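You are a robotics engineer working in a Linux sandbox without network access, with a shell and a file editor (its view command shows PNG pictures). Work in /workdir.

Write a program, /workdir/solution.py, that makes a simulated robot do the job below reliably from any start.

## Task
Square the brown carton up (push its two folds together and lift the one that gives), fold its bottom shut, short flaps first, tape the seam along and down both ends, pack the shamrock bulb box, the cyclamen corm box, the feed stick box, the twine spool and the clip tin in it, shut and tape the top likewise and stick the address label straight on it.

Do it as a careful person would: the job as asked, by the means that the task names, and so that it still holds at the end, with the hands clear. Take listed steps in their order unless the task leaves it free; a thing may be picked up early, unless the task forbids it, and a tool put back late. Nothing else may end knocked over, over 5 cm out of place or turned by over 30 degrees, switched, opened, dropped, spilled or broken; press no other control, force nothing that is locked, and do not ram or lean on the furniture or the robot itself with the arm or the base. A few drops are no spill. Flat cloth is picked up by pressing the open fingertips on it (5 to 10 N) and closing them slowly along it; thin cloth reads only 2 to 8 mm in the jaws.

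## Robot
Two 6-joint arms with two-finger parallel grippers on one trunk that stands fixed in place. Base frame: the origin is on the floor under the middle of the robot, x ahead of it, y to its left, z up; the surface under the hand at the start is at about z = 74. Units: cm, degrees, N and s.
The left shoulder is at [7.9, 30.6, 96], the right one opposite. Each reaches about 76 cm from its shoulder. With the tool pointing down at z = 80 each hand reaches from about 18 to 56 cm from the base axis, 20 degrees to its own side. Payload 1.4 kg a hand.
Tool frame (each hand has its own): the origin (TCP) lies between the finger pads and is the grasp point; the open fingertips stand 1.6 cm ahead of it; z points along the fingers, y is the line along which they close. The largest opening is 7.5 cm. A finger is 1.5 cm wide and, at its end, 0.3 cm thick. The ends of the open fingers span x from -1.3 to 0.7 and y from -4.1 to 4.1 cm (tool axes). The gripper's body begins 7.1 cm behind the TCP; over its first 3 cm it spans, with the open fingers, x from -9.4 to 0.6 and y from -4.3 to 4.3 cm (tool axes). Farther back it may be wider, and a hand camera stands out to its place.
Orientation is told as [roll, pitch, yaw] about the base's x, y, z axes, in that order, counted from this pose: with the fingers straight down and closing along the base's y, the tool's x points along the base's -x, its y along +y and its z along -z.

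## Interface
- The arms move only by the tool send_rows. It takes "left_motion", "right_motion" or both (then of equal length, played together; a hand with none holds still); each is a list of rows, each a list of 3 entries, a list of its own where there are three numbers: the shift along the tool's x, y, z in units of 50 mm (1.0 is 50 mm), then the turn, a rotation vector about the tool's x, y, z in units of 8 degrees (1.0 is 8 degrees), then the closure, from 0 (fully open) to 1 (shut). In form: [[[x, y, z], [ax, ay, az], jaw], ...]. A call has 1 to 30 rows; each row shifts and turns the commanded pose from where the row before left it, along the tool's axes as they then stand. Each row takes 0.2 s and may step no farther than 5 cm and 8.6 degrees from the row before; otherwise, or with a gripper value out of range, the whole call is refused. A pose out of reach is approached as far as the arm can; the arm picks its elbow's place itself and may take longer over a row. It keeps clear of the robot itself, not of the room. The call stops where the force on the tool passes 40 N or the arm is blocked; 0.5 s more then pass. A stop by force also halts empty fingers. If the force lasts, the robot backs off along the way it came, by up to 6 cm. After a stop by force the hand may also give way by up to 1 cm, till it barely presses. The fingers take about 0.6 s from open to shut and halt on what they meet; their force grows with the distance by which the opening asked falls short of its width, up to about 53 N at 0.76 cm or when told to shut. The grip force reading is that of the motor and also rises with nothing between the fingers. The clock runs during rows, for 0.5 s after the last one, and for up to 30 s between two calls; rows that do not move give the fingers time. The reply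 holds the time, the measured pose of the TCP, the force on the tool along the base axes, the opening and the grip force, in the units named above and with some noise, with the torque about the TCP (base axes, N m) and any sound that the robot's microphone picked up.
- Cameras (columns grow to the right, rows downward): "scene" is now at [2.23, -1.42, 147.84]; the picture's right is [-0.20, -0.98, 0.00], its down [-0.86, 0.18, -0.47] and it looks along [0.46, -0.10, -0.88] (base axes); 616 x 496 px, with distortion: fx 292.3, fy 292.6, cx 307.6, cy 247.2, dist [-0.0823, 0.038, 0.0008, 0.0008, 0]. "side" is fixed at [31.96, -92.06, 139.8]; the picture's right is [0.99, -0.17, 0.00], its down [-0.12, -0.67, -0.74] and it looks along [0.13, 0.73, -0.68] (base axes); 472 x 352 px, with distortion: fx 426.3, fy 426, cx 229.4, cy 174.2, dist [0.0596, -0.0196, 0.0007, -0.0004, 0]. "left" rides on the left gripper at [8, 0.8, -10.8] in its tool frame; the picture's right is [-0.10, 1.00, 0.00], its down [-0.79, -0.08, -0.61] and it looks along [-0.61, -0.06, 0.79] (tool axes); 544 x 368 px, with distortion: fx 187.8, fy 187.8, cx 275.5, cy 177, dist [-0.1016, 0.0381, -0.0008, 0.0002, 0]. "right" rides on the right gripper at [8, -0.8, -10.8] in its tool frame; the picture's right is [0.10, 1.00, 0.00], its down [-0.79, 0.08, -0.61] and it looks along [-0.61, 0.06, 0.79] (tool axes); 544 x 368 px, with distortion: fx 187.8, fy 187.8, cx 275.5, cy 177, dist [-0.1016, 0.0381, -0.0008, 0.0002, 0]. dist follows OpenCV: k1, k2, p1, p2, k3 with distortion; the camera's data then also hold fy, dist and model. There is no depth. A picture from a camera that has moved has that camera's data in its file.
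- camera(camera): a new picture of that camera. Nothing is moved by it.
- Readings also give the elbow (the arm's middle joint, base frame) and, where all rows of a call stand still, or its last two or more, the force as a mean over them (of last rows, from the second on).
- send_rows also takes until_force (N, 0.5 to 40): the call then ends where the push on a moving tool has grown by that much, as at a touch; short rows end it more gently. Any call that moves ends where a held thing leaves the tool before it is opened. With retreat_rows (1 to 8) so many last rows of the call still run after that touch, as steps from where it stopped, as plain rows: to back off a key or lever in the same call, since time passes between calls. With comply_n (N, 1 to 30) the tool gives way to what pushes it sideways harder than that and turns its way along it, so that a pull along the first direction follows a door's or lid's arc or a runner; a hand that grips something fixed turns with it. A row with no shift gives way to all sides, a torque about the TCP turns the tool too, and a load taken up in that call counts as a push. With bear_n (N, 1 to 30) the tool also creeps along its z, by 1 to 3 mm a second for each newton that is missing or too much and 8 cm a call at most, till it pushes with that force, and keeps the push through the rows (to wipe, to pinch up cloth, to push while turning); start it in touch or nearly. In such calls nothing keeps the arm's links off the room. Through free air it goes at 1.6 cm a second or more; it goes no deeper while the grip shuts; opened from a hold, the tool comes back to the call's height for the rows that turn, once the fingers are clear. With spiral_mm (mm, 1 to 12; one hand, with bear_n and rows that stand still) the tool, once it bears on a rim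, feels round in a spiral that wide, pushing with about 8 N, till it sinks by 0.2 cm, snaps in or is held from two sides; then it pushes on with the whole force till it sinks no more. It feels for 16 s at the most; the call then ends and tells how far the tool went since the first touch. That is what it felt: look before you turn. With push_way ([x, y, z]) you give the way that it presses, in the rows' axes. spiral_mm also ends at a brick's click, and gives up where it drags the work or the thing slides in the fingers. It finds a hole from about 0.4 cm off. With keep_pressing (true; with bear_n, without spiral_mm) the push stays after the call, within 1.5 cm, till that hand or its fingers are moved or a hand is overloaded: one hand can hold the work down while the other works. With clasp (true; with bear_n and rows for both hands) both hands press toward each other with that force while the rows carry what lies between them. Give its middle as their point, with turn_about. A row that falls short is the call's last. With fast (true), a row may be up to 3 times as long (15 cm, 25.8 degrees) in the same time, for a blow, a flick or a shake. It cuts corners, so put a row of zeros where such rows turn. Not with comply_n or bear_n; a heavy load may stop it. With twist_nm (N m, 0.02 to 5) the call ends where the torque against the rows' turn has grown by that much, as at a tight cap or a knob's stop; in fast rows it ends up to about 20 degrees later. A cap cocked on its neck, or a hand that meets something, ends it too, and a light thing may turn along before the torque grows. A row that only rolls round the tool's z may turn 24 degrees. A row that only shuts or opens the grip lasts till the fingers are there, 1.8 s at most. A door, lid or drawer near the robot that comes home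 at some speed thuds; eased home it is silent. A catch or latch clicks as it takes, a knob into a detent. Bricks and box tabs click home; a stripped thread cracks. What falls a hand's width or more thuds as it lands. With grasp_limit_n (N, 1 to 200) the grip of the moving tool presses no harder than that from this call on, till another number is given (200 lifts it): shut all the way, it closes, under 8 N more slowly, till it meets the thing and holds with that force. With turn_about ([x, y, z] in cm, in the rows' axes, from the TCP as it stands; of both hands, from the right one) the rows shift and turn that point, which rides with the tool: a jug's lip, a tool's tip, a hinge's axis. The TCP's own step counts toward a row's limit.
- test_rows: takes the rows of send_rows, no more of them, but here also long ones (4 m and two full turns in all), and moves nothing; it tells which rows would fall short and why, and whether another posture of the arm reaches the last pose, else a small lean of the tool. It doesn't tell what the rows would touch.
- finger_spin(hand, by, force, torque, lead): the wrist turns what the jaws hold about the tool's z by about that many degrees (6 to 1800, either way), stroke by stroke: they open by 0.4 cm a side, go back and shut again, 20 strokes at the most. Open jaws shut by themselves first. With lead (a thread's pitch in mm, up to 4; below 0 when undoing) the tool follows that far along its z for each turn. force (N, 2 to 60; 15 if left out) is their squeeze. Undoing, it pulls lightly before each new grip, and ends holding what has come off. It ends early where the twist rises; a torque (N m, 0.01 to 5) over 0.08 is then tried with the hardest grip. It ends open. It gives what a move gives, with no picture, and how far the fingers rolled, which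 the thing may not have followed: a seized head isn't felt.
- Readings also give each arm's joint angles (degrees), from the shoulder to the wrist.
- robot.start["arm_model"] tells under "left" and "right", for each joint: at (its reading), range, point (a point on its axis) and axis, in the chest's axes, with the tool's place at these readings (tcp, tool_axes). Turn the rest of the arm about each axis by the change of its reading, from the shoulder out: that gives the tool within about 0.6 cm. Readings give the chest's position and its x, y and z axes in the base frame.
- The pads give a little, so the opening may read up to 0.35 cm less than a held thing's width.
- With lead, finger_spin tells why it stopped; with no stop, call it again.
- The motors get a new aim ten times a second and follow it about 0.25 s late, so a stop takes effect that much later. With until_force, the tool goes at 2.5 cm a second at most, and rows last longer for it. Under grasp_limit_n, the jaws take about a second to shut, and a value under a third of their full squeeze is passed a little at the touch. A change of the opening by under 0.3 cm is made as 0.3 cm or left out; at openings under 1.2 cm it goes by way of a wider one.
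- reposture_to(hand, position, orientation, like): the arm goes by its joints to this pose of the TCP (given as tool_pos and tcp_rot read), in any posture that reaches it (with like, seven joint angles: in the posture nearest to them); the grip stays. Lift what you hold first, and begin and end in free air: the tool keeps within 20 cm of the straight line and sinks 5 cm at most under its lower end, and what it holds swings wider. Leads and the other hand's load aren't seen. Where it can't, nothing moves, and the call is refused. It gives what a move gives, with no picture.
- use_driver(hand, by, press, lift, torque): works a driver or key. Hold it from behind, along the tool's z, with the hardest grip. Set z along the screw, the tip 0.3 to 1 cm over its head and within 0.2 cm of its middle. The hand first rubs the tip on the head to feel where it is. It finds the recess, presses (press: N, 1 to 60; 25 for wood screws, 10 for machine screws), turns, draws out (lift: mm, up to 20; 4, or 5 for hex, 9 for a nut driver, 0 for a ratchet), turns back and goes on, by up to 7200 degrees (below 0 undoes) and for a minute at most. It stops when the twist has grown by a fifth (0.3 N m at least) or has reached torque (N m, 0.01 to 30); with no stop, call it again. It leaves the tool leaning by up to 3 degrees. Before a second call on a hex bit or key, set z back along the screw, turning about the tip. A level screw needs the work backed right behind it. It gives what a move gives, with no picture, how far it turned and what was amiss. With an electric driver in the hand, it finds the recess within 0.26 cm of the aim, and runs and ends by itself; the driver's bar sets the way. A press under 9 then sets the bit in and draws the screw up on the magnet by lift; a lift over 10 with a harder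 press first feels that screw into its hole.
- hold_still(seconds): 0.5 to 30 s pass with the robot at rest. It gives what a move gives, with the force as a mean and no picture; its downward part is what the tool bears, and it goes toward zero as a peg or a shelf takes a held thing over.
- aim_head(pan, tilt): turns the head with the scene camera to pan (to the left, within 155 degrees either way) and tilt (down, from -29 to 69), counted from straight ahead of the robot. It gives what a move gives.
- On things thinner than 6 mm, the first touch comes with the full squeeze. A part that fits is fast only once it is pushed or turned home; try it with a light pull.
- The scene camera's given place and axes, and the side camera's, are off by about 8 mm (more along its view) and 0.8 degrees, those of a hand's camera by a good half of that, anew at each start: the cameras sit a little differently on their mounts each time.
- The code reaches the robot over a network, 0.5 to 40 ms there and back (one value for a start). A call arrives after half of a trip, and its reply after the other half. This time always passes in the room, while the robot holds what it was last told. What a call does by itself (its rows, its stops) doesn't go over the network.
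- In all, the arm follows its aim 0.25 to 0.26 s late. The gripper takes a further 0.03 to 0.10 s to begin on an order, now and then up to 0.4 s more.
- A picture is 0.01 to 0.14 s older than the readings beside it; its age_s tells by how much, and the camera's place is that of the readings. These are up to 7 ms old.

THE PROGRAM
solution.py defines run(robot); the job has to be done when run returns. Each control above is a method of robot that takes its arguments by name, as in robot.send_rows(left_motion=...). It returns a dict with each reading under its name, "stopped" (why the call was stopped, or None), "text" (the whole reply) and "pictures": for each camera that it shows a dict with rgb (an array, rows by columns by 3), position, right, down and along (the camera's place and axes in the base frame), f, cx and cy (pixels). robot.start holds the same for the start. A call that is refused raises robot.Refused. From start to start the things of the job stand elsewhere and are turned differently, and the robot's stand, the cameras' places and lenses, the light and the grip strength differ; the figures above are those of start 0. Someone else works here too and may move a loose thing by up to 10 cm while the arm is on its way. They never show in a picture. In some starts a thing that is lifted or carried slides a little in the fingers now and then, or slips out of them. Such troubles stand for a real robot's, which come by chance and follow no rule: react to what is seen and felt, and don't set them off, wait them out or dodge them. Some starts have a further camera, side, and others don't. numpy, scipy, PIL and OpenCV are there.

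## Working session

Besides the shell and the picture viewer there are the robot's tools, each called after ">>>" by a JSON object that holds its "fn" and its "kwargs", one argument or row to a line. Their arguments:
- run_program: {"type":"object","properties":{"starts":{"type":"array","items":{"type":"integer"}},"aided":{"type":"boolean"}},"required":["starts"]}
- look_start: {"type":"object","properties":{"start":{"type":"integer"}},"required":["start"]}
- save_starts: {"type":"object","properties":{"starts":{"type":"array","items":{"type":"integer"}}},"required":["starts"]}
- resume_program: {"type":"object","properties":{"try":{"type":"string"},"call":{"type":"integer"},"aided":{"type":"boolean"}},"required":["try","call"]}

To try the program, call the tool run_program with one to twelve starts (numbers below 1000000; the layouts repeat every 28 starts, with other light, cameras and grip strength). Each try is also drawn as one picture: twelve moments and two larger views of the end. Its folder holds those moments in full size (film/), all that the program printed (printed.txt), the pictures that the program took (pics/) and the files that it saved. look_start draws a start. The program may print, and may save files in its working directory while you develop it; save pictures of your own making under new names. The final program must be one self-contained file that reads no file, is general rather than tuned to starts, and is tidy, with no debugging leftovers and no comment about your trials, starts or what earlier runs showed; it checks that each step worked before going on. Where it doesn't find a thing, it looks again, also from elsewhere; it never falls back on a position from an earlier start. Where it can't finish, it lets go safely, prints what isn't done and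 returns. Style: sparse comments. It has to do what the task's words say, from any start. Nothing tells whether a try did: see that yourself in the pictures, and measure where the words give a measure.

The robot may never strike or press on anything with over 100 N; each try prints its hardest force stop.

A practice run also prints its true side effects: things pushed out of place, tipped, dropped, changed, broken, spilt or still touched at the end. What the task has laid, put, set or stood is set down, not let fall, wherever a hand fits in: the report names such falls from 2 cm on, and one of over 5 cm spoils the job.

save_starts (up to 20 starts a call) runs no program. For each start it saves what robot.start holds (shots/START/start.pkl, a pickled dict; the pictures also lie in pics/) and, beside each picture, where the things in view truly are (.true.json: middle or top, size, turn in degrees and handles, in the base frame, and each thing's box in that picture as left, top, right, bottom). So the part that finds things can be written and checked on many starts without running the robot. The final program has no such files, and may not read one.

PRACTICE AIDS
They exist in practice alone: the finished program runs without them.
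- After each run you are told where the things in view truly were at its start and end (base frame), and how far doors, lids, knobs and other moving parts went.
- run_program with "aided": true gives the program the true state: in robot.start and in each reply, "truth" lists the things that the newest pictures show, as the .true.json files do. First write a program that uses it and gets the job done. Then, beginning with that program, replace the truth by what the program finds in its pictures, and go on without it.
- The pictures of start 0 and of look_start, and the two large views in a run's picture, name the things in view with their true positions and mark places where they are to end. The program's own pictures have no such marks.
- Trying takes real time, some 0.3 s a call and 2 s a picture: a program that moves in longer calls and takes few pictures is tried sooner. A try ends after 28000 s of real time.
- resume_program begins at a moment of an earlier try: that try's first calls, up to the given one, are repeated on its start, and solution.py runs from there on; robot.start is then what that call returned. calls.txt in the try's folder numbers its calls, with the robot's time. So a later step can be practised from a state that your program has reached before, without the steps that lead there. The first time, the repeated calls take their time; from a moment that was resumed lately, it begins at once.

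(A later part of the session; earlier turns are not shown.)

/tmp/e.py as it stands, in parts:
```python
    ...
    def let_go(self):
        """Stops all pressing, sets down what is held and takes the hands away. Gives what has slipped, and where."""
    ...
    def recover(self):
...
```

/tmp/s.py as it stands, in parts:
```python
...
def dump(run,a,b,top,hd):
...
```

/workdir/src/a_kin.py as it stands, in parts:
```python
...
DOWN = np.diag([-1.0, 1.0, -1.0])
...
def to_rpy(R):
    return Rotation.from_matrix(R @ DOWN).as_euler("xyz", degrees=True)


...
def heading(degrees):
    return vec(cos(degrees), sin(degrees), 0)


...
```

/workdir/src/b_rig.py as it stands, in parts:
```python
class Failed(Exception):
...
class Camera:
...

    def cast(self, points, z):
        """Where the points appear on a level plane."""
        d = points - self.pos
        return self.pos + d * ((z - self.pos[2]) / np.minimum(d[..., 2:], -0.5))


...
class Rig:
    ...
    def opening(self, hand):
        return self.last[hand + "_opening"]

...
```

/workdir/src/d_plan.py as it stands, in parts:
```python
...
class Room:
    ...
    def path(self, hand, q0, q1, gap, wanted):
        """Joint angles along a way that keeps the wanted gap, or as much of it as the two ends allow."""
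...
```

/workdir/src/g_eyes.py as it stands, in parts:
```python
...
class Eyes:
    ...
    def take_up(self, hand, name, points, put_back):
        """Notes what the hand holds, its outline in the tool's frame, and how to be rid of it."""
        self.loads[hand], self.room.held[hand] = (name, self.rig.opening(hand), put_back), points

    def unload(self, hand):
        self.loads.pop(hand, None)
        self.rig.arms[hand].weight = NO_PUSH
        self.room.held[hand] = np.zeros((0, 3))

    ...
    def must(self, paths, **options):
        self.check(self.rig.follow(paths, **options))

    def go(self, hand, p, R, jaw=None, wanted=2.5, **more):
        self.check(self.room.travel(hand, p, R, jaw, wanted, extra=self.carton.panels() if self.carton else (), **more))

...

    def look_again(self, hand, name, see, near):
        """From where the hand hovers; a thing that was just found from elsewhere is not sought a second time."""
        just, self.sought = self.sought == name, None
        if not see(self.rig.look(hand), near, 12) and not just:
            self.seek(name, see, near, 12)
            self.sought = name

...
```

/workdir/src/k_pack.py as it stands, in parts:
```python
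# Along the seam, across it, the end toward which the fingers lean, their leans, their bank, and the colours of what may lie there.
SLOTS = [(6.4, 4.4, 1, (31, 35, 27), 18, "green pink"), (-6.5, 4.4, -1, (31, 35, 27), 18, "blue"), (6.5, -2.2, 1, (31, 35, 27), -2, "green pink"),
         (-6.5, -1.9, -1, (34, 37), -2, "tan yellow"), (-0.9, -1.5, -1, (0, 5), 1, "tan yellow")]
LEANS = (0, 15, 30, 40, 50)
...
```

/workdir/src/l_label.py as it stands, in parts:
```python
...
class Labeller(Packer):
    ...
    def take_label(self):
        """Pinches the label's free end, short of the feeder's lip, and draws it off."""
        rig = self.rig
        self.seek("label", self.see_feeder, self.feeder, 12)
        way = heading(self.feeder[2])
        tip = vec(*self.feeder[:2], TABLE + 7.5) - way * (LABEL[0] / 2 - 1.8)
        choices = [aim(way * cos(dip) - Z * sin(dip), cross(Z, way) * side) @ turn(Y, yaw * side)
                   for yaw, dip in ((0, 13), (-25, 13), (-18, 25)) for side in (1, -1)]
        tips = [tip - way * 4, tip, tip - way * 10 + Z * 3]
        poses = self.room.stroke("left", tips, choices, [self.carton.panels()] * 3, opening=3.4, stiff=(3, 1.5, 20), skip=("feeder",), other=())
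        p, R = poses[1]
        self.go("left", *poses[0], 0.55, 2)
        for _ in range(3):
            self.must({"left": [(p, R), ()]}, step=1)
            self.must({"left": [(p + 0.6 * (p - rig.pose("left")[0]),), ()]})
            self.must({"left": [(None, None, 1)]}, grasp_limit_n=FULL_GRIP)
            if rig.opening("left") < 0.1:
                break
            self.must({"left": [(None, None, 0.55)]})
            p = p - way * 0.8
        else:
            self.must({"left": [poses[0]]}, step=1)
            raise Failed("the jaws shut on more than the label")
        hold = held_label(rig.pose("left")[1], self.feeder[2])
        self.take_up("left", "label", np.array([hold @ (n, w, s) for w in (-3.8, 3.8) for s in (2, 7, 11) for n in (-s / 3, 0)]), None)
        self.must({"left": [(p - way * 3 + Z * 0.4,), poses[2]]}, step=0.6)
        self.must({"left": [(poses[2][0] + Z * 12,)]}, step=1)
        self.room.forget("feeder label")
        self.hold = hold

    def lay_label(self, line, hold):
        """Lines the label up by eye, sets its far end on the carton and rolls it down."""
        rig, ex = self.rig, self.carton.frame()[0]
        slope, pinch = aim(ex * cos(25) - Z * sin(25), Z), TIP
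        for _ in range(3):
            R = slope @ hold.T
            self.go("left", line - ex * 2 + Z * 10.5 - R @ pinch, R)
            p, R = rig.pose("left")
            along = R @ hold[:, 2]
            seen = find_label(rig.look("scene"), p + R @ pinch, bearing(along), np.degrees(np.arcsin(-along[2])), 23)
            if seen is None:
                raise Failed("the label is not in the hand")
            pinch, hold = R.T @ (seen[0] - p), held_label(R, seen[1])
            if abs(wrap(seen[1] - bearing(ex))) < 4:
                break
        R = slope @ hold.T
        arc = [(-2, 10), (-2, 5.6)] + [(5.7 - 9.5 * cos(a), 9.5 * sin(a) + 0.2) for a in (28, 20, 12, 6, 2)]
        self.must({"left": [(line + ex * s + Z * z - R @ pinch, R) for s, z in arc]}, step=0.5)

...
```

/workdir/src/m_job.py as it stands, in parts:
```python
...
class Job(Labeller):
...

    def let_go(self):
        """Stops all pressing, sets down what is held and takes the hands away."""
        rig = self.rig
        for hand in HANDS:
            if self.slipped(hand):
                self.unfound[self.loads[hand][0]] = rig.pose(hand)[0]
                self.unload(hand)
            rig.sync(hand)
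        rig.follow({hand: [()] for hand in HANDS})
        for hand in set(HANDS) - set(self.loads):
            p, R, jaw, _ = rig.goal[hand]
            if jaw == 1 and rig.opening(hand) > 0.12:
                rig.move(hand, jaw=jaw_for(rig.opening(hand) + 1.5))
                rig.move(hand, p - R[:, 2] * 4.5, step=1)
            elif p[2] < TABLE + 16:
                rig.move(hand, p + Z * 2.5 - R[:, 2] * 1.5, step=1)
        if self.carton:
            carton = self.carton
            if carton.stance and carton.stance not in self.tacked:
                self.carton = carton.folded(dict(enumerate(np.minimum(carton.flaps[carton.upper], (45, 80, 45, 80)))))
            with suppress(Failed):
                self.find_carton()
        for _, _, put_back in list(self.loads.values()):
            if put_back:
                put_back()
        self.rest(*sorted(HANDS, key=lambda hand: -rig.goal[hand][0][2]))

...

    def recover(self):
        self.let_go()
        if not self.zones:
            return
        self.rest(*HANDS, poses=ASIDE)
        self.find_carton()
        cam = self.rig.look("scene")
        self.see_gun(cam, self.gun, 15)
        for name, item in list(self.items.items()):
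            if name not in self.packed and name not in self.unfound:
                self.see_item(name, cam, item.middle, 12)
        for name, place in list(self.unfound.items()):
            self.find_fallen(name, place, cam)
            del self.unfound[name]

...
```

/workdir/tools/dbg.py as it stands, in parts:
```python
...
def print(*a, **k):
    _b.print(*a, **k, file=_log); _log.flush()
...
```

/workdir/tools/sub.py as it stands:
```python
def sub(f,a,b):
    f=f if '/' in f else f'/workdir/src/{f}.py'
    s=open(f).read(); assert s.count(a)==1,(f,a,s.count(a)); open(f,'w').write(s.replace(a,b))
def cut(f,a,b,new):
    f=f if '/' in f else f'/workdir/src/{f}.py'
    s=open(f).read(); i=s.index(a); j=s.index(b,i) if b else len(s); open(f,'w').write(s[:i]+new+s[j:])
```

```bash
cd /workdir && python3 - <<'E'
import sys; sys.path.insert(0,'tools')
from sub import *
sub('k_pack','(-6.5, -1.9, -1, (34, 37), -2,','(-7.5, -1.9, -1, (37, 35), -2,')
sub('k_pack','(6.5, -2.2, 1,','(6.8, -2.2, 1,')
sub('l_label','''            if seen is None:
                raise Failed("the label is not in the hand")''','''            if seen is None:
                if rig.opening("left") < 0.005:
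                    self.unload("left")
                raise Failed("the label is not in the hand")''')
E
cat src/a_kin.py src/c_shape.py; sed -n '1,48p;71,200p' src/d_plan.py; awk 'length>120' src/*.py | wc -l
```

```text
import re
from contextlib import suppress
from functools import cached_property, lru_cache, partial
from itertools import product

import numpy as np
import cv2
from scipy.optimize import least_squares
from scipy.spatial.distance import cdist
from scipy.spatial.transform import Rotation

HANDS = ("left", "right")
X, Y, Z = np.eye(3)
DOWN = np.diag([-1.0, 1.0, -1.0])


def vec(*a):
    return np.array(a, float)


def unit(v):
    v = np.asarray(v, float)
    return v / np.linalg.norm(v)


def turn(axis, degrees):
    return Rotation.from_rotvec(unit(axis) * np.radians(degrees)).as_matrix()


def rpy(roll, pitch, yaw):
    return Rotation.from_euler("xyz", [roll, pitch, yaw], degrees=True).as_matrix() @ DOWN


def to_rpy(R):
    return Rotation.from_matrix(R @ DOWN).as_euler("xyz", degrees=True)


def rotvec(R):
    return np.degrees(Rotation.from_matrix(R).as_rotvec())


def from_rotvec(v):
    return Rotation.from_rotvec(np.radians(v)).as_matrix()


def aim(z, x):
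    """Tool axes with the fingers along z and the camera's side toward x."""
    z = unit(z)
    x = unit(np.asarray(x, float) - z * np.dot(x, z))
    return np.column_stack([x, cross(z, x), z])


def cross(a, b):
    return np.array([a[1] * b[2] - a[2] * b[1], a[2] * b[0] - a[0] * b[2], a[0] * b[1] - a[1] * b[0]])


def sin(degrees):
    return np.sin(np.radians(degrees))


def cos(degrees):
    return np.cos(np.radians(degrees))


def heading(degrees):
    return vec(cos(degrees), sin(degrees), 0)


def bearing(v):
    return np.degrees(np.arctan2(v[1], v[0]))


def wrap(a, period=360.0):
    return (a + period / 2) % period - period / 2


# Arm: base yaw, three parallel pitch joints, a side bend and a roll.
UPPER, FORE, FORE_BEND, WRIST, HAND, HAND_SIDE = 26.4, 25.22, 13.76, 7.4, 16.65, 4.42
LIMITS = np.array([[-148, 173], [-88, 118], [2, 175], [-88, 88], [-88, 88], [-118, 118]], float)


def shoulder(hand):
    return vec(6, 30 if hand == "left" else -30, 96)


def solve_arm(hand, p, R):
    """Joint angles, their least margin to a limit (degrees) and the elbow and wrist places."""
    w = p - R @ vec(HAND_SIDE, 0, HAND) - shoulder(hand)
    q1 = np.arctan2(w[1], w[0])
    u, n = vec(np.cos(q1), np.sin(q1), 0), vec(-np.sin(q1), np.cos(q1), 0)
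    z = R[:, 2]
    pitch = np.arctan2(z @ u, z[2]) % (2 * np.pi)
    q5 = np.arcsin(np.clip(z @ n, -1, 1))
    x0 = u * np.cos(pitch) - Z * np.sin(pitch)
    q6 = np.arctan2(R[:, 0] @ cross(z, x0), R[:, 0] @ x0)
    r, h = w @ u - WRIST * np.sin(pitch) - 2.0, w[2] - WRIST * np.cos(pitch)
    d = np.hypot(r, h)
    c = (d * d - UPPER**2 - FORE**2) / (2 * UPPER * FORE)
    bend = np.arccos(np.clip(c, -1, 1))
    q2 = np.arctan2(r, h) - np.arctan2(FORE * np.sin(bend), UPPER + FORE * np.cos(bend))
    q = np.degrees([q1, q2, bend, 0, q5, q6])
    q[2] += FORE_BEND
    q[3] = wrap(np.degrees(pitch) - q[1] - q[2])
    low, high = q - LIMITS[:, 0], LIMITS[:, 1] - q
    low[0] = high[0] = 140 - abs(q[0])
    low[2] = np.degrees(bend) - 10 if c < 1 else -10 - 100 * (c - 1)
    elbow = shoulder(hand) + u * (2 + UPPER * np.sin(q2)) + Z * UPPER * np.cos(q2)
    return q, min(low.min(), high.min()), elbow, shoulder(hand) + u * (r + 2) + Z * h


def margin(hand, p, R):
    return solve_arm(hand, np.asarray(p, float), R)[1]


def chain(hand, q):
    """Points on the joint axes, the axes, and the tool's pose."""
    q = np.radians(q)
    u, n = vec(np.cos(q[0]), np.sin(q[0]), 0), vec(-np.sin(q[0]), np.cos(q[0]), 0)
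    pitch = q[1] + q[2] + q[3]
    upper, fore, wrist = (u * np.sin(a) + Z * np.cos(a) for a in (q[1], q[1] + q[2] - np.radians(FORE_BEND), pitch))
    points = shoulder(hand) + np.cumsum([0 * u, 2 * u, UPPER * upper, FORE * fore, WRIST * wrist, 0 * u], 0)
    x0 = u * np.cos(pitch) - Z * np.sin(pitch)
    z = wrist * np.cos(q[4]) + n * np.sin(q[4])
    y0 = n * np.cos(q[4]) - wrist * np.sin(q[4])
    x, y = x0 * np.cos(q[5]) + y0 * np.sin(q[5]), y0 * np.cos(q[5]) - x0 * np.sin(q[5])
    return points, np.array([Z, n, n, n, -x0, z]), points[4] + HAND_SIDE * x + HAND * z, np.column_stack([x, y, z])


def joint_torques(hand, q, point, force):
    points, axes, _, _ = chain(hand, q)
    return (np.cross(point - points, force) * axes).sum(1) / 100


def reachable(hand, p, R, point=np.zeros(3)):
    """The pose itself or, beyond the joints' range, the nearest one that keeps the tool's point in place."""
    q, spare = solve_arm(hand, p, R)[:2]
    if spare >= 5:
        return p, R
    low, high = LIMITS[:, 0] + vec(15, 5.5, 27.5, 5.5, 5.5, 5.5), LIMITS[:, 1] - 5.5

    def miss(q):
        at, axes = chain(hand, q)[2:]
        return np.r_[8 * (at + axes @ point - p - R @ point), rotvec(R.T @ axes)]
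    return chain(hand, least_squares(miss, np.clip(q, low + 0.1, high - 0.1), bounds=(low, high), xtol=1e-4).x)[2:]


def edge_points(corners, closed=False, step=1.0):
    corners = np.array(list(corners) + [corners[0]] * closed, float)
    return np.vstack([np.linspace(a, b, int(np.linalg.norm(b - a) / step) + 2) for a, b in zip(corners, corners[1:])])


@lru_cache(64)
def hand_points(opening):
    """Points on the fingers, and on the rest of the hand, in the tool's frame."""
    fingers, body = [], []
    for side in (-1, 1):
        for inner in (0, 1):
            outline = [(0.7, 2.8, -6), (0.7, 2.8, -4.7), (0.7, 0.3, 1.6), (-0.6, 0.3, 1.6), (-3, 1.2, -1.2), (-6.5, 2.4, -4), (-9.4, 2.8, -5.3)]
            fingers.append(edge_points([(x, side * (opening / 2 + y * (1 - inner)), z) for x, y, z in outline], True))
    for z in (-6, -8.4):
        body.append(edge_points([(0.6, 4.5, z), (-9.4, 4.5, z), (-9.4, -4.5, z), (0.6, -4.5, z)], True, 1.5))
    ring = np.radians(np.arange(0, 360, 45))
    for z in (-10.5, -13, -16, -19):
        body.append(np.column_stack([2.9 * np.cos(ring) - HAND_SIDE, 2.9 * np.sin(ring), z + 0 * ring]))
    body.append(edge_points([(-1.5, 0, -12.2), (8, 0, -12.2)]))
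    for y in (-1.9, 1.9):
        body.append([(7.3, y, -12), (8.9, y, -10.4), (10.5, y, -12), (8.9, y, -13.6)])
    return np.vstack(fingers), np.vstack(body)


def arm_balls(hand, q, tool=np.zeros((0, 3))):
    """Middles and radii of balls that cover the arm from the shoulder to the wrist, followed by the tool's points."""
    points, axes, p, R = chain(hand, q)
    along = (points[3] - points[2]) / FORE
    crook = points[2] + along * 4.5 + cross(along, axes[2]) * 4.8
    arm = [np.linspace(points[1], points[2], 5), np.linspace(crook, points[3], 6), points[4], points[4] + axes[4] * 5.3]
    return np.vstack([*arm, tool @ R.T + p]), np.r_[4.5, 4.5, 4.5, 4.5, 5.5, 5.3, 4.2, 3.7, 3.5, 3.5, 4, 3.3, 3.7, np.zeros(len(tool))]


class Box:
    def __init__(self, middle, axes, size, name=""):
        self.middle, self.axes, self.half, self.name = np.array(middle, float), axes, np.array(size, float) / 2, name

    def distance(self, points):
        d = np.abs((points - self.middle) @ self.axes) - self.half
        return np.linalg.norm(np.maximum(d, 0), axis=-1) + np.minimum(d.max(-1), 0)

    def corners(self):
        signs = np.array([(i, j, k) for i in (-1, 1) for j in (-1, 1) for k in (-1, 1)])
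        return self.middle + (signs * self.half) @ self.axes.T


TIP, FRONT = vec(0, 0, 1.6), vec(0.7, 0, 1.6)
PLATFORM = Box((0, 0, 76), np.eye(3), (32, 100, 20))
MAST = Box((0, 0, 115), np.eye(3), (8, 8, 70))
LOWEST = vec(-115, -80, 27, -80, -79, -109)
HIGHEST = vec(115, 108, 166, 80, 79, 109)


class Room:
    """What the arms have to keep clear of, and free paths among it."""

    def __init__(self, rig):
        self.rig = rig
        self.boxes = {}
        self.held = {h: np.zeros((0, 3)) for h in HANDS}
        self.rng = np.random.default_rng(0)

    def forget(self, name):
        self.boxes = {key: box for key, box in self.boxes.items() if not key.startswith(name)}

    def checker(self, hand, opening, skip=(), extra=(), other=None, apart=2.6):
        """A function that gives, for true joint angles, the arm's points and their gaps.
        The robot keeps its arms apart by their commands, so they need room there too, and more when they press."""
        errors, partner = self.rig.arms[hand].errors, self.rig.arms[HANDS[hand == "left"]]
        own = np.vstack([*hand_points(opening), self.held[hand]])
        boxes = [b for key, b in self.boxes.items() if not key.startswith(tuple(skip))] + [PLATFORM, MAST, *extra]
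        axes = np.hstack([b.axes for b in boxes])
        middles = np.hstack([b.middle @ b.axes for b in boxes])
        halves = np.hstack([b.half for b in boxes])
        balls, radii, read = shoulder(hand) - np.outer([2, 8], Z), vec(5, 5), []
        for p, R, jaw, *_ in [self.rig.goal[partner.hand]] if other is None else other:
            q, tool = partner.joints(p, R), np.vstack(hand_points(7.5 * (1 - jaw)))[::3]
            points, thick = arm_balls(partner.hand, q, np.vstack([tool, self.held[partner.hand]]))
            balls, radii = np.vstack([balls, points + partner.errors[6:9]]), np.r_[radii, thick + 1.5]
            read.append(arm_balls(partner.hand, q - partner.errors[:6], tool))

        def gaps(q):
            points, thick = (part[4:] for part in arm_balls(hand, q, own))
            points = points + errors[6:9]
            d = (np.abs(points @ axes - middles) - halves).reshape(len(points), -1, 3)
            d = np.sqrt((np.maximum(d, 0) ** 2).sum(-1)) + np.minimum(d.max(-1), 0)
            d = np.minimum(d.min(1), (cdist(points, balls) - radii).min(1))
            for at, size in read:
                d = np.minimum(d, (cdist(arm_balls(hand, q - errors[:6], own)[0][4:], at) - size).min(1) - apart)
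            return points, d - thick
        return gaps

    def stroke(self, hand, tips, choices, scenes=None, others=None, after=None, **more):
        """Poses along a working point's path, from the best of several nominal orientations (one, or one a step)."""
        best = (np.inf,)
        for rank, choice in enumerate(choices):
            poses, parts, near = [], [], after
            for i, tip in enumerate(tips):
                here = dict(more, **({"extra": scenes[i]} if scenes else {}), **({"other": [others[i]]} if others else {}))
                p, near, part = self.ease(hand, tip, choice if np.ndim(choice) == 2 else choice[i], near=near, **here)
                poses.append((p, near))
                parts.append(part)
                cost = (sum(parts) / len(tips) + max(parts)) / 2
                if cost + 0.1 * rank > best[0]:
                    break
            else:
                best = (cost + 0.1 * rank, cost, poses)
        self.cost = best[1]
        return best[2]

    def path(self, hand, q0, q1, gap, wanted):
        """Joint angles along a way that keeps the wanted gap, or as much of it as the two ends allow."""
        zero = self.rig.arms[hand].errors[:6]
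        low, high = np.minimum(LOWEST + zero, np.minimum(q0, q1)), np.maximum(HIGHEST + zero, np.maximum(q0, q1))
        weight = vec(1, 1, 0.8, 0.45, 0.35, 0.3)
        ends = [(q, min(wanted, gap(q)) - 0.25) for q in (q0, q1)]

        def length(a, b):
            return np.linalg.norm((a - b) * weight, axis=-1)

        def free(a, b):
            count = int(length(a, b) / 1.5) + 2
            for i in self.rng.permutation(count):
                q = a + (b - a) * i / (count - 1)
                if gap(q) < min([wanted] + [g + 0.06 * wanted * length(q, e) for e, g in ends]):
                    return False
            return True

        route = [q0, q1] if free(q0, q1) else None
        trees = [[[q0]], [[q1]]]
        for attempt in range(1200):
            if route:
                break
            tree, other = trees[attempt % 2], trees[1 - attempt % 2]
            target = np.clip(q0 + (q1 - q0) * self.rng.random(6) + self.rng.normal(size=6) * (8 + attempt / 15) / weight, low, high)
            near = min(tree, key=lambda branch: length(branch[-1], target))
            target = near[-1] + (target - near[-1]) * min(1, self.rng.uniform(4, 30) / (length(near[-1], target) + 1e-9))
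            if free(near[-1], target):
                tree.append(near + [target])
                near = min(other, key=lambda branch: length(branch[-1], target))
                if free(target, near[-1]):
                    route = (tree[-1] + near[::-1])[::1 - 2 * (attempt % 2)]
        if not route and wanted > 0.7:
            return self.path(hand, q0, q1, gap, wanted / 2)
        if not route:
            raise Failed(f"no free way for the {hand} arm")
        for _ in range(40 if len(route) > 2 else 0):
            if len(route) > 2:
                i, j = np.sort(self.rng.choice(len(route) - 1, 2, replace=False))
                a, b = (route[k] + (route[k + 1] - route[k]) * self.rng.random() for k in (i, j))
                if free(a, b):
                    route = route[:i + 1] + [a, b] + route[j + 1:]
        along = np.r_[0, np.cumsum([max(length(a, b), np.abs(a - b).max() * 0.5) + 1e-9 for a, b in zip(route, route[1:])])]
        stations = np.linspace(0, along[-1], int(along[-1] / 3) + 2)[1:]
        return np.column_stack([np.interp(stations, along, column) for column in np.array(route).T])

    def travel(self, hand, p, R, jaw=None, wanted=3.0, **more):
        rig, arm = self.rig, self.rig.arms[hand]
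        jaw = rig.goal[hand][2] if jaw is None else jaw
        near, R = reachable(hand, p - arm.errors[6:9], R)
        if np.linalg.norm(near + arm.errors[6:9] - p) > 2:
            raise Failed(f"the {hand} arm does not reach {np.round(p)}")
        p = near + arm.errors[6:9]
        gaps = self.checker(hand, max(rig.opening(hand), 7.5 * (1 - jaw)), **more)
        route = self.path(hand, arm.joints(*rig.goal[hand][:2]), arm.joints(p, R), lambda q: gaps(q)[1].min(), wanted)
        poses = [chain(hand, q)[2:] for q in route]
        arrived = rig.follow({hand: [(at + arm.errors[6:9], axes, jaw, NO_PUSH) for at, axes in poses]}, step=4.8, spin=8.3)
        if arrived:
            rig.settle(hand)
        return arrived
137
```

```bash
cd /workdir && cat src/e_things.py src/i_fold.py; cat tools/dryall.sh; grep -ln "to_rpy" tools/* exp/job.py
```

```text
TABLE = 74.0
LONG, WIDE, CARD, FLAP = 24.35, 17.35, 0.35, 8.6
RIM = (5.1, 4.7)
BOTTOM_UP, LYING, UPRIGHT = -1, 0, 1


class Carton:
    """Axes: along the seam, across it, and from bottom to top. Walls 0 and 2 are the long ones; end 0 is the bottom."""

    def __init__(self, middle, axes, shear=90.0, flaps=None):
        self.middle, self.axes, self.shear = np.array(middle, float), axes, shear
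        self.flaps = np.zeros((2, 4)) if flaps is None else np.array(flaps, float)

    def but(self, **changes):
        return Carton(**dict(vars(self), **changes))

    def wall(self, i):
        """Middle, direction, outward normal and length."""
        a, b, h = self.axes.T
        side, sign = a * cos(self.shear) - b * sin(self.shear), 1 if i < 2 else -1
        if i % 2:
            return self.middle + sign * a * LONG / 2, side, sign * cross(h, side), WIDE
        return self.middle - sign * side * WIDE / 2, a, sign * b, LONG

    def flap(self, end, i, angle=None):
        """Hinge middle, hinge direction, direction toward the free edge and outward normal."""
        middle, along, out, _ = self.wall(i)
        up, angle = self.axes[:, 2] * (2 * end - 1), self.flaps[end, i] if angle is None else angle
        return middle + up * RIM[i % 2], along, up * cos(angle) - out * sin(angle), out * cos(angle) + up * sin(angle)

    def panels(self, without=()):
        boxes = []
        for i in range(4):
            middle, along, out, length = self.wall(i)
            boxes.append(Box(middle, np.column_stack([along, self.axes[:, 2], out]), (length + CARD, 2 * RIM[i % 2], CARD)))
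            for end in (0, 1):
                if (end, i) not in without:
                    hinge, along, way, out = self.flap(end, i)
                    boxes.append(Box(hinge + way * FLAP / 2, np.column_stack([along, way, out]), (length - CARD, FLAP, CARD)))
        return boxes

    def corners(self):
        return np.vstack([b.corners() for b in self.panels()])

    def on_table(self, lift=0.0):
        return self.but(middle=self.middle + Z * (TABLE + lift - self.corners()[:, 2].min()))

    def folded(self, angles):
        flaps = self.flaps.copy()
        flaps[self.upper, list(angles)] = list(angles.values())
        return self.but(flaps=flaps)

    def frame(self):
        """Level directions to the right along the seam and away from the robot, and the middle of the shut upper face."""
        ex = unit(self.axes[:, 0] * vec(1, 1, 0))
        return ex, cross(Z, ex), self.middle + Z * (RIM[0] + CARD / 2)

    def sides(self):
        """The near and the far long wall."""
        return (0, 2) if self.axes[:, 1] @ self.frame()[1] < 0 else (2, 0)

    @property
    def upper(self):
        return int(self.axes[2, 2] > 0)

    @property
    def limp(self):
        """The tube can shear until the short flaps are folded."""
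        return not self.flaps.any()

    @property
    def stance(self):
        return round(self.axes[2, 2])

    def rolled(self, angle):
        return self.but(axes=self.axes @ turn(X, angle)).on_table()

    def at(self, place, way):
        return self.but(middle=vec(*place[:2], self.middle[2]), axes=turn(Z, way - bearing(self.axes[:, 0])) @ self.axes)


def moved(a, b):
    return np.linalg.norm(a.middle - b.middle) + 0.2 * np.linalg.norm(rotvec(a.axes.T @ b.axes)) + 0.15 * abs(a.shear - b.shear)


def lying_carton(foot, ex, shear):
    """foot: the middle of the wall that lies on the table."""
    middle = vec(*foot[:2], TABLE + CARD / 2) + (ex * cos(shear) + Z * sin(shear)) * WIDE / 2
    return Carton(middle, np.column_stack([ex, -Z, cross(Z, ex)]), shear)


class Item:
    def __init__(self, name, middle, yaw, size):
        self.name, self.middle, self.yaw, self.size = name, np.array(middle, float), yaw, np.array(size, float)
        self.round = size[0] == size[1]

    def at(self, place, yaw, floor=TABLE):
        return Item(self.name, vec(*place[:2], floor + self.size[2] / 2), yaw, self.size)

    def box(self):
        return Box(self.middle, turn(Z, self.yaw), self.size)

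    def rim(self):
        if self.round:
            return self.middle + np.array([heading(a) for a in range(0, 360, 30)]) * self.size[0] / 2
        return edge_points(self.box().corners()[[0, 2, 6, 4]] + Z * self.size[2] / 2, True, 1.5)

    def yaws(self):
        return self.yaw + np.arange(0, 360, 20 if self.round else 180)

    def grip(self, yaw, lean, bank=0.0):
        """The fingers lean toward the yaw, and bank sideways."""
        way = heading(yaw)
        R = turn(way, bank) @ aim(way * sin(lean) - Z * cos(lean), -way)
        height = max(self.size[2] / 2 - 0.9, 2.1 - self.size[2] / 2)
        return self.middle + Z * height - way * (0.4 if self.round else 1.1) * sin(lean) / sin(33), R


HEEL = vec(-5, 0, -1.85)
SOFT_GRIP, FULL_GRIP, PIN = 12, 200, 17
BENT = 74


class Folder(Squarer):
    def flap_stroke(self, hand, i, angles, choices, offset=0.0, radius=6.7, force=(3, 0), **more):
        carton = self.carton
        flaps = [carton.flap(carton.upper, i, a) for a in angles]
        tips = [hinge + way * r + out * 0.4 + offset for (hinge, _, way, out), r in zip(flaps, np.broadcast_to(radius, len(flaps)))]
        poses = self.room.stroke(hand, tips, choices, [carton.folded({i: a}).panels() for a in angles], **more)
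        return pressed(poses, 1, [force[1] * way - force[0] * out for _, _, way, out in flaps])

    def approach(self, hand, pose, offset, wanted=2.5):
        self.go(hand, pose[0] + offset, pose[1], pose[2], wanted)

    def bend(self, paths, **options):
        self.must(paths, **options)
        if any(np.linalg.norm(self.rig.pose(hand)[0] - self.rig.goal[hand][0]) > 2.3 for hand in paths):
            raise Failed("a flap does not give")

    def fold_short(self, peak):
        carton, angles = self.carton, np.linspace(0, peak, 10)
        paths = {}
        for hand, i in zip(HANDS, (3, 1)):
            out = carton.wall(i)[2]
            ways = [out * cos(a) - carton.frame()[1] * sin(a) for a in (0, 25, 45)]
            choices = [[aim(-way * sin(lean) - Z * cos(lean), way) for lean in np.interp(angles, (0, 135), (55, 12))] for way in ways]
            paths[hand] = self.flap_stroke(hand, i, angles, choices, other=())
            self.approach(hand, paths[hand][0], out * 3)
        self.bend(paths, step=0.8)
        self.must({h: [p[:3] + (NO_PUSH,) for p in path[:1:-1]] for h, path in paths.items()}, step=1.2)
        if moved(carton, self.see_carton(carton.folded({1: peak * 0.55, 3: peak * 0.55}))) > 5:
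            raise Failed("the carton slid away under the short flaps")

    def pinch_poses(self, carton, i, angles, **more):
        """The left hand on the left edge of a long flap, rolling with it."""
        ex = carton.frame()[0]
        flaps = [carton.flap(carton.upper, i, a) for a in angles]
        tips = [hinge + way * 7 - ex * 10.8 for hinge, _, way, _ in flaps]
        choices = [[aim(ex * cos(dip) - way * sin(dip), -way) for _, _, way, _ in flaps] for dip in (10, 25, 0)]
        scenes = [carton.panels(without=[(carton.upper, i)])] * len(angles)
        poses = self.room.stroke("left", tips, choices, scenes, point=np.zeros(3), opening=0.4, stiff=(40, 6, 40), **more)
        return pressed(poses, 1, -Z * 2)

    def take_flap(self, i, pose):
        """A flap that is missed is taken to be bent farther."""
        p, R = pose[:2]
        self.approach("left", (p, R, 0.3), -R[:, 2] * 6, 2)
        if moved(self.carton, self.see_carton()) > 1:
            raise Failed("the carton has moved")
        self.must({"left": [(p,)]}, step=1)
        self.must({"left": [(p, R, 1)]}, grasp_limit_n=FULL_GRIP)
        if not 0.12 < self.rig.opening("left") < 0.6:
            self.carton = self.carton.folded({i: (self.carton.flaps[self.carton.upper, i] + 22) % 66})
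            raise Failed("the long flap was not gripped")

    def leave_flap(self, pose, jaw):
        p, R = pose[:2]
        out = self.room.ease("left", p - R[:, 2] * 4.5, R, 0 * Z, stiff=(1, 1, 5), wanted=3, play=14, other=())[:2]
        self.must({"left": [(p, R, jaw, NO_PUSH)]})
        self.must({"left": [(p - R[:, 2] * 1.5, out[1]), out]}, step=1, spin=4)

    def fold_near(self):
        """The right hand's fingers bar the short flaps until the near long one lies over them."""
        carton = self.carton
        ex, ey, top = carton.frame()
        near = carton.sides()[0]
        flat = carton.folded({1: 90, 3: 90})
        R = aim(-ex * sin(37) - Z * cos(37), Z)
        bar = (top + ey * 2.2 - Z * 0.8 - R @ HEEL, R, 1, (-Z * 4, HEEL))
        above = self.room.ease("right", top + ey * 2.5 + Z * 10 + ex * 4, R, HEEL, other=(), extra=flat.panels())[:2] + (1, NO_PUSH)
        path = self.pinch_poses(flat, near, np.maximum((0, 14, 28, 42, 55, 66, 76), carton.flaps[carton.upper, near]), other=())
        self.take_flap(near, path[0])
        self.approach("right", above, 0, 2)
        self.must({"right": [(bar[0] + Z * 4, R), bar]}, step=0.8)
        self.bend({"left": path[:4]}, step=0.7, spin=4)
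        self.must({"right": [(bar[0] + Z, R, 1, NO_PUSH), (bar[0] + Z * 4,), above, (above[0] + ex * 8 - ey * 4,)]}, step=1.2)
        self.must({"left": path[4:] + [pose[:3] + (NO_PUSH,) for pose in path[:2:-1]]}, step=0.8, spin=4)
        self.leave_flap(path[3], 0.6)
        self.see_carton(flat.folded({near: 33}))

    def holding(self, other=None):
        """The open left hand's way over the near flap, until it has a fingertip on each."""
        ex, ey, _ = self.carton.frame()
        choices = [aim(ex * sin(a) - Z * cos(a), -Z) for a in (40, 25)] + [aim(ex * sin(45) - Z * cos(45), Z)]
        path = self.flap_stroke("left", self.carton.sides()[0], (12, 30, 50, 65, 80, 92), choices, ey * 4.1 - ex * 8.7, np.linspace(6.8, 4, 6), (5, 2),
                                opening=7.5, stiff=(20, 0.5, 20), other=other, apart=4)
        return [(p, R, 0, push) for p, R, _, push in path]

    def pinning(self):
        """The right fingertips' way down on the far flap, where that arm leaves room for the left hand."""
        ex, ey, _ = self.carton.frame()
        more = dict(stiff=(1.2, 1.2, 0.4), other=self.holding(())[:3], apart=4)
        plans = [(self.flap_stroke("right", self.carton.sides()[1], (BENT, 92), spun(-ex * 0.7 - Z, -ey), ex * s, 6.2, **more), self.room.cost + s / 5)
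                 for s in (5, 7, 9)]
        return min(plans, key=lambda plan: plan[1])[0]

    def hold_shut(self):
        """The left hand bends the far flap down and the right one pins it; then the open left hand takes the near one along and holds both."""
        rig, carton = self.rig, self.carton
        ex = carton.frame()[0]
        far = carton.sides()[1]
        path = self.pinch_poses(carton, far, np.linspace(carton.flaps[carton.upper, far], BENT, 6), other=())
        right = self.pinning()
        self.take_flap(far, path[0])
        self.bend({"left": path}, step=0.7, spin=4)
        self.carton = carton.folded({far: BENT})
        self.approach("right", right[0], Z * 4, 2)
        self.must({"right": [right[0][:3], (None, None, 1, (-Z * 5, TIP))]}, step=0.6)
        self.leave_flap(path[-1], 0.83)
        self.must({"right": [right[1][:3], (None, None, 1, (-Z * PIN - cross(Z, ex), TIP))]}, step=0.6)
        if moved(carton, self.see_carton(carton.folded({far: 90}))) > 3:
            raise Failed("the carton slid away under the far flap")
        carton = self.carton
        ex, ey, _ = carton.frame()
        left = self.holding()
        self.approach("left", left[0], Z * 1.5 - ex * 5, 1.5)
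        self.must({"left": [left[0][:3]] + left[1:] + [(None, None, 0, (ex + ey * 1.5 - Z * 12, TIP)), ()]}, step=0.6)
        p = right[-1][0]
        self.must({"right": [(p, None, 1, NO_PUSH), (p + Z * 7 + ex * 4,)]}, step=1.2)
        self.bear_down(left[-1])
        self.see_carton(carton.folded({0: 90, 1: 90, 2: 90, 3: 90}))
        if moved(carton, self.carton) > 2 or abs(rig.pose("left")[0][2] - rig.goal["left"][0][2]) > 1.2:
            raise Failed("the flaps are not held shut")

    def hold_down(self):
        """Pins flaps that some tape already keeps shut."""
        pose = self.holding()[-1]
        self.approach("left", pose, Z * 4, 1.5)
        self.must({"left": [pose[:3]]}, step=0.6)
        self.bear_down(pose)
        self.see_carton()

    def bear_down(self, pose):
        """Only steep fingers get a hold on the card. They push toward the carton's middle, or it would tip."""
        ex = self.carton.frame()[0]
        p, R = self.rig.pose("left")
        tip = vec(*(p + R @ TIP)[:2], (pose[0] + pose[1] @ TIP)[2])
        steep = aim(ex * sin(28) - Z * cos(28), pose[1][:, 0])
        self.must({"left": [(tip - steep @ TIP, steep, 0, (ex * 3.5 - Z * PIN, TIP))]}, step=0.6, spin=3)
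#!/bin/bash
cd /workdir; export OMP_NUM_THREADS=1 OPENBLAS_NUM_THREADS=1
L=${2:-"[n for n in range(28) if n not in (5,14)]"}
python3 tools/dry2.py "$L[::2]" $1 > /tmp/d0.txt 2>&1 & python3 tools/dry2.py "$L[1::2]" $1 > /tmp/d1.txt 2>&1; wait; cat /tmp/d0.txt /tmp/d1.txt
tools/dbg.py
tools/dry.py
tools/dry2.py
tools/dry_more.py
```

```bash
cd /workdir && python3 - <<'E'
import sys; sys.path.insert(0,'tools')
from sub import *
cut('a_kin','def to_rpy','def rotvec','')
for f in ('dbg.py','dry_more.py'):
    s=open('tools/'+f).read(); open('tools/'+f,'w').write('\ndef to_rpy(R): return Rotation.from_matrix(R @ DOWN).as_euler("xyz", degrees=True)\n'+s)
sub('c_shape','size, name=""):','size):')
sub('c_shape','self.middle, self.axes, self.half, self.name = np.array(middle, float), axes, np.array(size, float) / 2, name','self.middle, self.axes, self.half = np.array(middle, float), axes, np.array(size, float) / 2')
sub('l_label','''        self.take_up("left", "label", np.array([hold @ (n, w, s) for w in (-3.8, 3.8) for s in (2, 7, 11) for n in (-s / 3, 0)]), None)
''','''        points = np.array([hold @ (n, w, s) for w in (-3.8, 3.8) for s in (2, 7, 11) for n in (-s / 3, 0)])
        self.take_up("left", "label", points, partial(self.return_label, p, R))
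''')
sub('l_label','''    def lay_label(''','''    def return_label(self, p, R):
        way = heading(self.feeder[2])
        self.go("left", p + Z * 12, R)
        self.must({"left": [(p + Z * 0.5,)]}, step=0.5)
        self.unload("left")
        self.must({"left": [(None, None, 0.9)]})
        self.must({"left": [(p - way * 4 + Z * 0.5,), (p - way * 7 + Z * 3,)]}, step=0.5)

    def lay_label(''')
sub('m_job','''    def let_go(self):''','''    def let_go(self, keep=None):''')
sub('m_job','''        for _, _, put_back in list(self.loads.values()):
            if put_back:
''','''        for name, _, put_back in list(self.loads.values()):
            if name != keep:
''')
sub('m_job','''    def recover(self):
        self.let_go()''','''    def recover(self):
        self.let_go(keep="label")''')
E
grep -n "others\b" src/*.py | grep -v "f_see\|k_pack" | cut -c1-150; grep -n "\.force(\|on_plane\|def force" src/*.py | cut -c1-120; grep -n to_rpy tools/dry2.py | cut -c1-100; head -12 tools/dry2.py | cut -c1-160
cat > tools/unused.py <<'E'
import ast,glob,collections,re
s=''.join(open(f).read() for f in sorted(glob.glob('/workdir/src/*.py'))); t=ast.parse(s)
uses=collections.Counter(n.id for n in ast.walk(t) if isinstance(n,ast.Name) and isinstance(n.ctx,ast.Load))
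attrs=collections.Counter(n.attr for n in ast.walk(t) if isinstance(n,ast.Attribute) and isinstance(n.ctx,ast.Load))
for n in t.body:
    if isinstance(n,(ast.FunctionDef,ast.ClassDef)) and not uses[n.name]: print('unused',n.name)
    if isinstance(n,ast.ClassDef):
        for m in n.body:
            if isinstance(m,ast.FunctionDef) and not attrs[m.name] and m.name[0]!='_': print('unused',n.name,m.name)
    if isinstance(n,ast.Assign):
        for x in ast.walk(n):
            if isinstance(x,ast.Name) and isinstance(x.ctx,ast.Store) and not uses[x.id]: print('unused const',x.id)
for n in ast.walk(t):
    if isinstance(n,ast.Attribute) and isinstance(n.ctx,ast.Store) and not attrs[n.attr]: print('attr never read',n.attr)
    if isinstance(n,ast.FunctionDef):
        loads={x.id for x in ast.walk(n) if isinstance(x,ast.Name) and isinstance(x.ctx,ast.Load)}
        for x in {x.id for x in ast.walk(n) if isinstance(x,ast.Name) and isinstance(x.ctx,ast.Store)}|{a.arg for a in n.args.args}:
            if x not in loads and x not in('_','self'): print('unused local',n.name,x)
E
python3 tools/unused.py
```

```text
src/d_plan.py:71:    def stroke(self, hand, tips, choices, scenes=None, others=None, after=None, **more):
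src/d_plan.py:77:                here = dict(more, **({"extra": scenes[i]} if scenes else {}), **({"other": [others[i]]} if others else {}))
src/b_rig.py:76:    def on_plane(self, pixels, point, normal=Z):
src/b_rig.py:164:    def force(self, hand):
18:                s.at[h]=(p,R); r[h+'_tool_pos']=p; r[h+'_tcp_rot']=to_rpy(R); r[h+'_opening']=max
"""Kinematic dry run of the whole job with ideal perception: dry2.py layouts [-v] [upto step]"""
import sys,time,traceback
exec(open('/workdir/tools/vis.py').read())
TB=pickle.load(open('/workdir/tools/tables.pkl','rb'))
GUNS={1:(53.9,-45,-4),2:(61,-69,-14),9:(50,-55,7),13:(50,-69,10),20:(47,-73,29),23:(49,-53,29),4:(50,-49,10),5:(50,-49,10),14:(50,-49,10)}
import os
if os.path.exists('/workdir/tools/guns.txt'): GUNS.update({int(l.split()[0]):tuple(map(float,l.split()[1:4])) for l in open('/workdir/tools/guns.txt')})
V='-v' in sys.argv
class Fake:
    def __init__(s,start): s.start=dict(start); s.at={}; s.rows=0; s.calls=0
    def send_rows(s,**k):
        r=dict(J.rig.last); r.update(stopped=None,text=''); s.calls+=1
unused Camera printed
unused Camera sheen
unused Camera on_plane
unused Rig force
unused run
```

```bash
cd /workdir && python3 - <<'E'
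import sys; sys.path.insert(0,'tools')
from sub import *
cut('b_rig','    def on_plane','    def cast','')
cut('b_rig','    def force','    def look','')
sub('d_plan','scenes=None, others=None, after','scenes=None, after')
sub('d_plan','''                here = dict(more, **({"extra": scenes[i]} if scenes else {}), **({"other": [others[i]]} if others else {}))''','''                here = dict(more, extra=scenes[i]) if scenes else more''')
open('tools/dbg.py','a').write('\nRig.force=lambda self,hand: np.array(self.last.get(hand + "_mean force", self.last[hand + "_ft_force"]), float)\n')
open('tools/vis.py','a').write('\ndef to_rpy(R): return Rotation.from_matrix(R @ DOWN).as_euler("xyz", degrees=True)\nRig.force=lambda self,hand: np.array(self.last.get(hand + "_mean force", self.last[hand + "_ft_force"]), float)\n')
E
cp -r src old/src23
cat > tools/wrap.py <<'E'
import ast,glob,io,tokenize,sys
LIM=120
def breaks(src,row):
    stack=[];out=[];prev=None
    for t in tokenize.generate_tokens(io.StringIO(src).readline):
        if t.start[0]>row: break
        if t.start[0]==row and stack and prev and prev.end[0]==row:
            kind={'for':0,'or':0.5,'and':1,'if':2,'else':2.5,'+':6,'|':3}.get(t.string)
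            if prev.string==',' and not stack[-1][1]: kind=3
            if kind is not None and prev.string not in '([{': out.append((len(stack),kind,t.start[1],stack[-1][0]))
        if t.type==tokenize.NAME and stack and t.string in('for','lambda'): stack[-1][1]=True
        if stack and t.string in('in',':'): stack[-1][1]=False
        if t.type==tokenize.OP and t.string in '([{': stack.append([t.end[1],False])
        if t.type==tokenize.OP and t.string in ')]}': stack.pop()
        prev=t
    return out
for f in sorted(glob.glob('/workdir/src/*.py')):
    src=open(f).read(); before=ast.dump(ast.parse(src)); row=0
    while row<len(src.split('\n')):
        L=src.split('\n'); l=L[row]; row+=1
        if len(l)<=LIM: continue
        c=[(d*4+k-col/200+(2 if len(l)-col<12 else 0),col,ind) for d,k,col,ind in breaks(src,row) if len(l[:col].rstrip())<=LIM and ind+len(l)-col<=LIM and ind<72 and d<=2]
        if not c: print(f[13:],row,l.strip()); continue
        _,col,ind=min(c); L[row-1:row]=[l[:col].rstrip(),' '*ind+l[col:]]; src='\n'.join(L)
    assert ast.dump(ast.parse(src))==before
    if '-w' in sys.argv: open(f,'w').write(src)
E
python3 tools/wrap.py
```

```text
b_rig.py 137 """Near its limits the robot changes its aim, at times without saying so. A Kalman filter follows that from rests in free air."""
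d_plan.py 137 along = np.r_[0, np.cumsum([max(length(a, b), np.abs(a - b).max() * 0.5) + 1e-9 for a, b in zip(route, route[1:])])]
e_things.py 58 """Level directions to the right along the seam and away from the robot, and the middle of the shut upper face."""
e_things.py 88 return np.linalg.norm(a.middle - b.middle) + 0.2 * np.linalg.norm(rotvec(a.axes.T @ b.axes)) + 0.15 * abs(a.shear - b.shear)
f_see.py 76 """Fits the shape's values to its borders with the ground. Gives them, their deviations and the share of the outline seen."""
f_see.py 89 return values, spread * np.sqrt(np.diag(cover)), (np.abs(r) < 1.2).sum() / max(1, sum(border[3] for border in found))
f_see.py 100 """The place (x, y, yaw) near the guess where the shape best covers what scores high and is rimmed by what scores low."""
f_see.py 121 return [np.array([vec(*place[:2], TABLE + z + up) + ex * s + ey * w for s, z in (p[:2], p[2:4]) for w in (-p[4], p[4]) for up in (0, CARD)])
f_see.py 178 W = np.diag(weights) - (play.T * weights).T @ np.linalg.solve(np.eye(6) + (play.T * weights) @ play, play.T * weights)
f_see.py 233 """Looks for a thing of these colours on the table. Gives its place and the number of the shape that fits best, or None twice."""
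f_see.py 366 """The share of the carton that looks wrong: only what faces up is bright, and tape lies along the seam. It tells like outlines apart."""
f_see.py 383 """The carton on the table near the guess, the share of its outline that is seen, and the share that the picture denies."""
h_square.py 146 """Pushes the folds together and lifts the right one, then folds the tube well past square, so that it stays open."""
h_square.py 160 if seen.shear <= AJAR or np.linalg.norm((seen.wall(0)[0] - there.wall(0)[0]) @ there.axes * (1, 1, 0.5)) > 1.8:
h_square.py 172 """A flat tube opens only if the right fingertip meets its fold between the two layers, so that height is felt from the table."""
h_square.py 214 """The shut right fingertips on one end wall, and on the other the open left ones, which turn the carton and keep it square.
h_square.py 215 Fingers hold on a wall only while they are nearly level. Gives the carton's states, the hands' poses, the left opening and a cost."""
h_square.py 251 """Takes the carton between both hands, rolls it about its seam and sets it down at a place, with the seam a given way."""
h_square.py 257 squeeze = np.array([c.axes[:, 0] for c in states[1:-1]]) * (8.5 if roll else 13 if not opening else 11 if self.packed else 7)
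h_square.py 285 """Shifts the carton to a place; it is lifted only while it stands on open flaps. Packed, it drifts in a long turn."""
i_fold.py 104 plans = [(self.flap_stroke("right", self.carton.sides()[1], (BENT, 92), spun(-ex * 0.7 - Z, -ey), ex * s, 6.2, **more), self.room.cost + s / 5)
i_fold.py 109 """The left hand bends the far flap down and the right one pins it; then the open left hand takes the near one along and holds both."""
j_tape.py 77 """To the first of these places that can be reached well, by way of the parking place where no grip serves both ends."""
j_tape.py 157 """Gives what was heard: a rip for each inch of tape, and a snap where it parts. brace: the left hand's push along the seam and across it."""
j_tape.py 167 self.must({"left": [(None, None, None, NO_PUSH), (self.rig.goal["left"][0] + Z * 4 - self.carton.frame()[0] * 1.5,)]}, step=1)
k_pack.py 3 # Along the seam, across it, the end toward which the fingers lean, their leans, their bank, and the colours of what may lie there.
k_pack.py 155 """Shifts an item that cannot be gripped to a better place, with a fingertip behind it or on it. Gives False if there is no way."""
k_pack.py 179 self.must({hand: [start, (*start, 1, down), (*start, 1, pull), end, (*end, 1, NO_PUSH), (end[0] + Z * 5,)]}, step=0.7)
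l_label.py 74 """The right fingertips dab the label down from its far end, then wipe back over it while the left ones steady the carton."""
l_label.py 93 self.must({"right": [(before[0] + Z * 1.5, None, None, NO_PUSH), (dab[0] + Z * 1.5, dab[1]), dab[:3], dab, ()]}, step=0.8)
m_job.py 85 return cost + 0.2 * np.linalg.norm(spot - self.pack_spot) + 4 * len(self.in_the_way(swept_zones(poses["left"], opening), 0.8))
```

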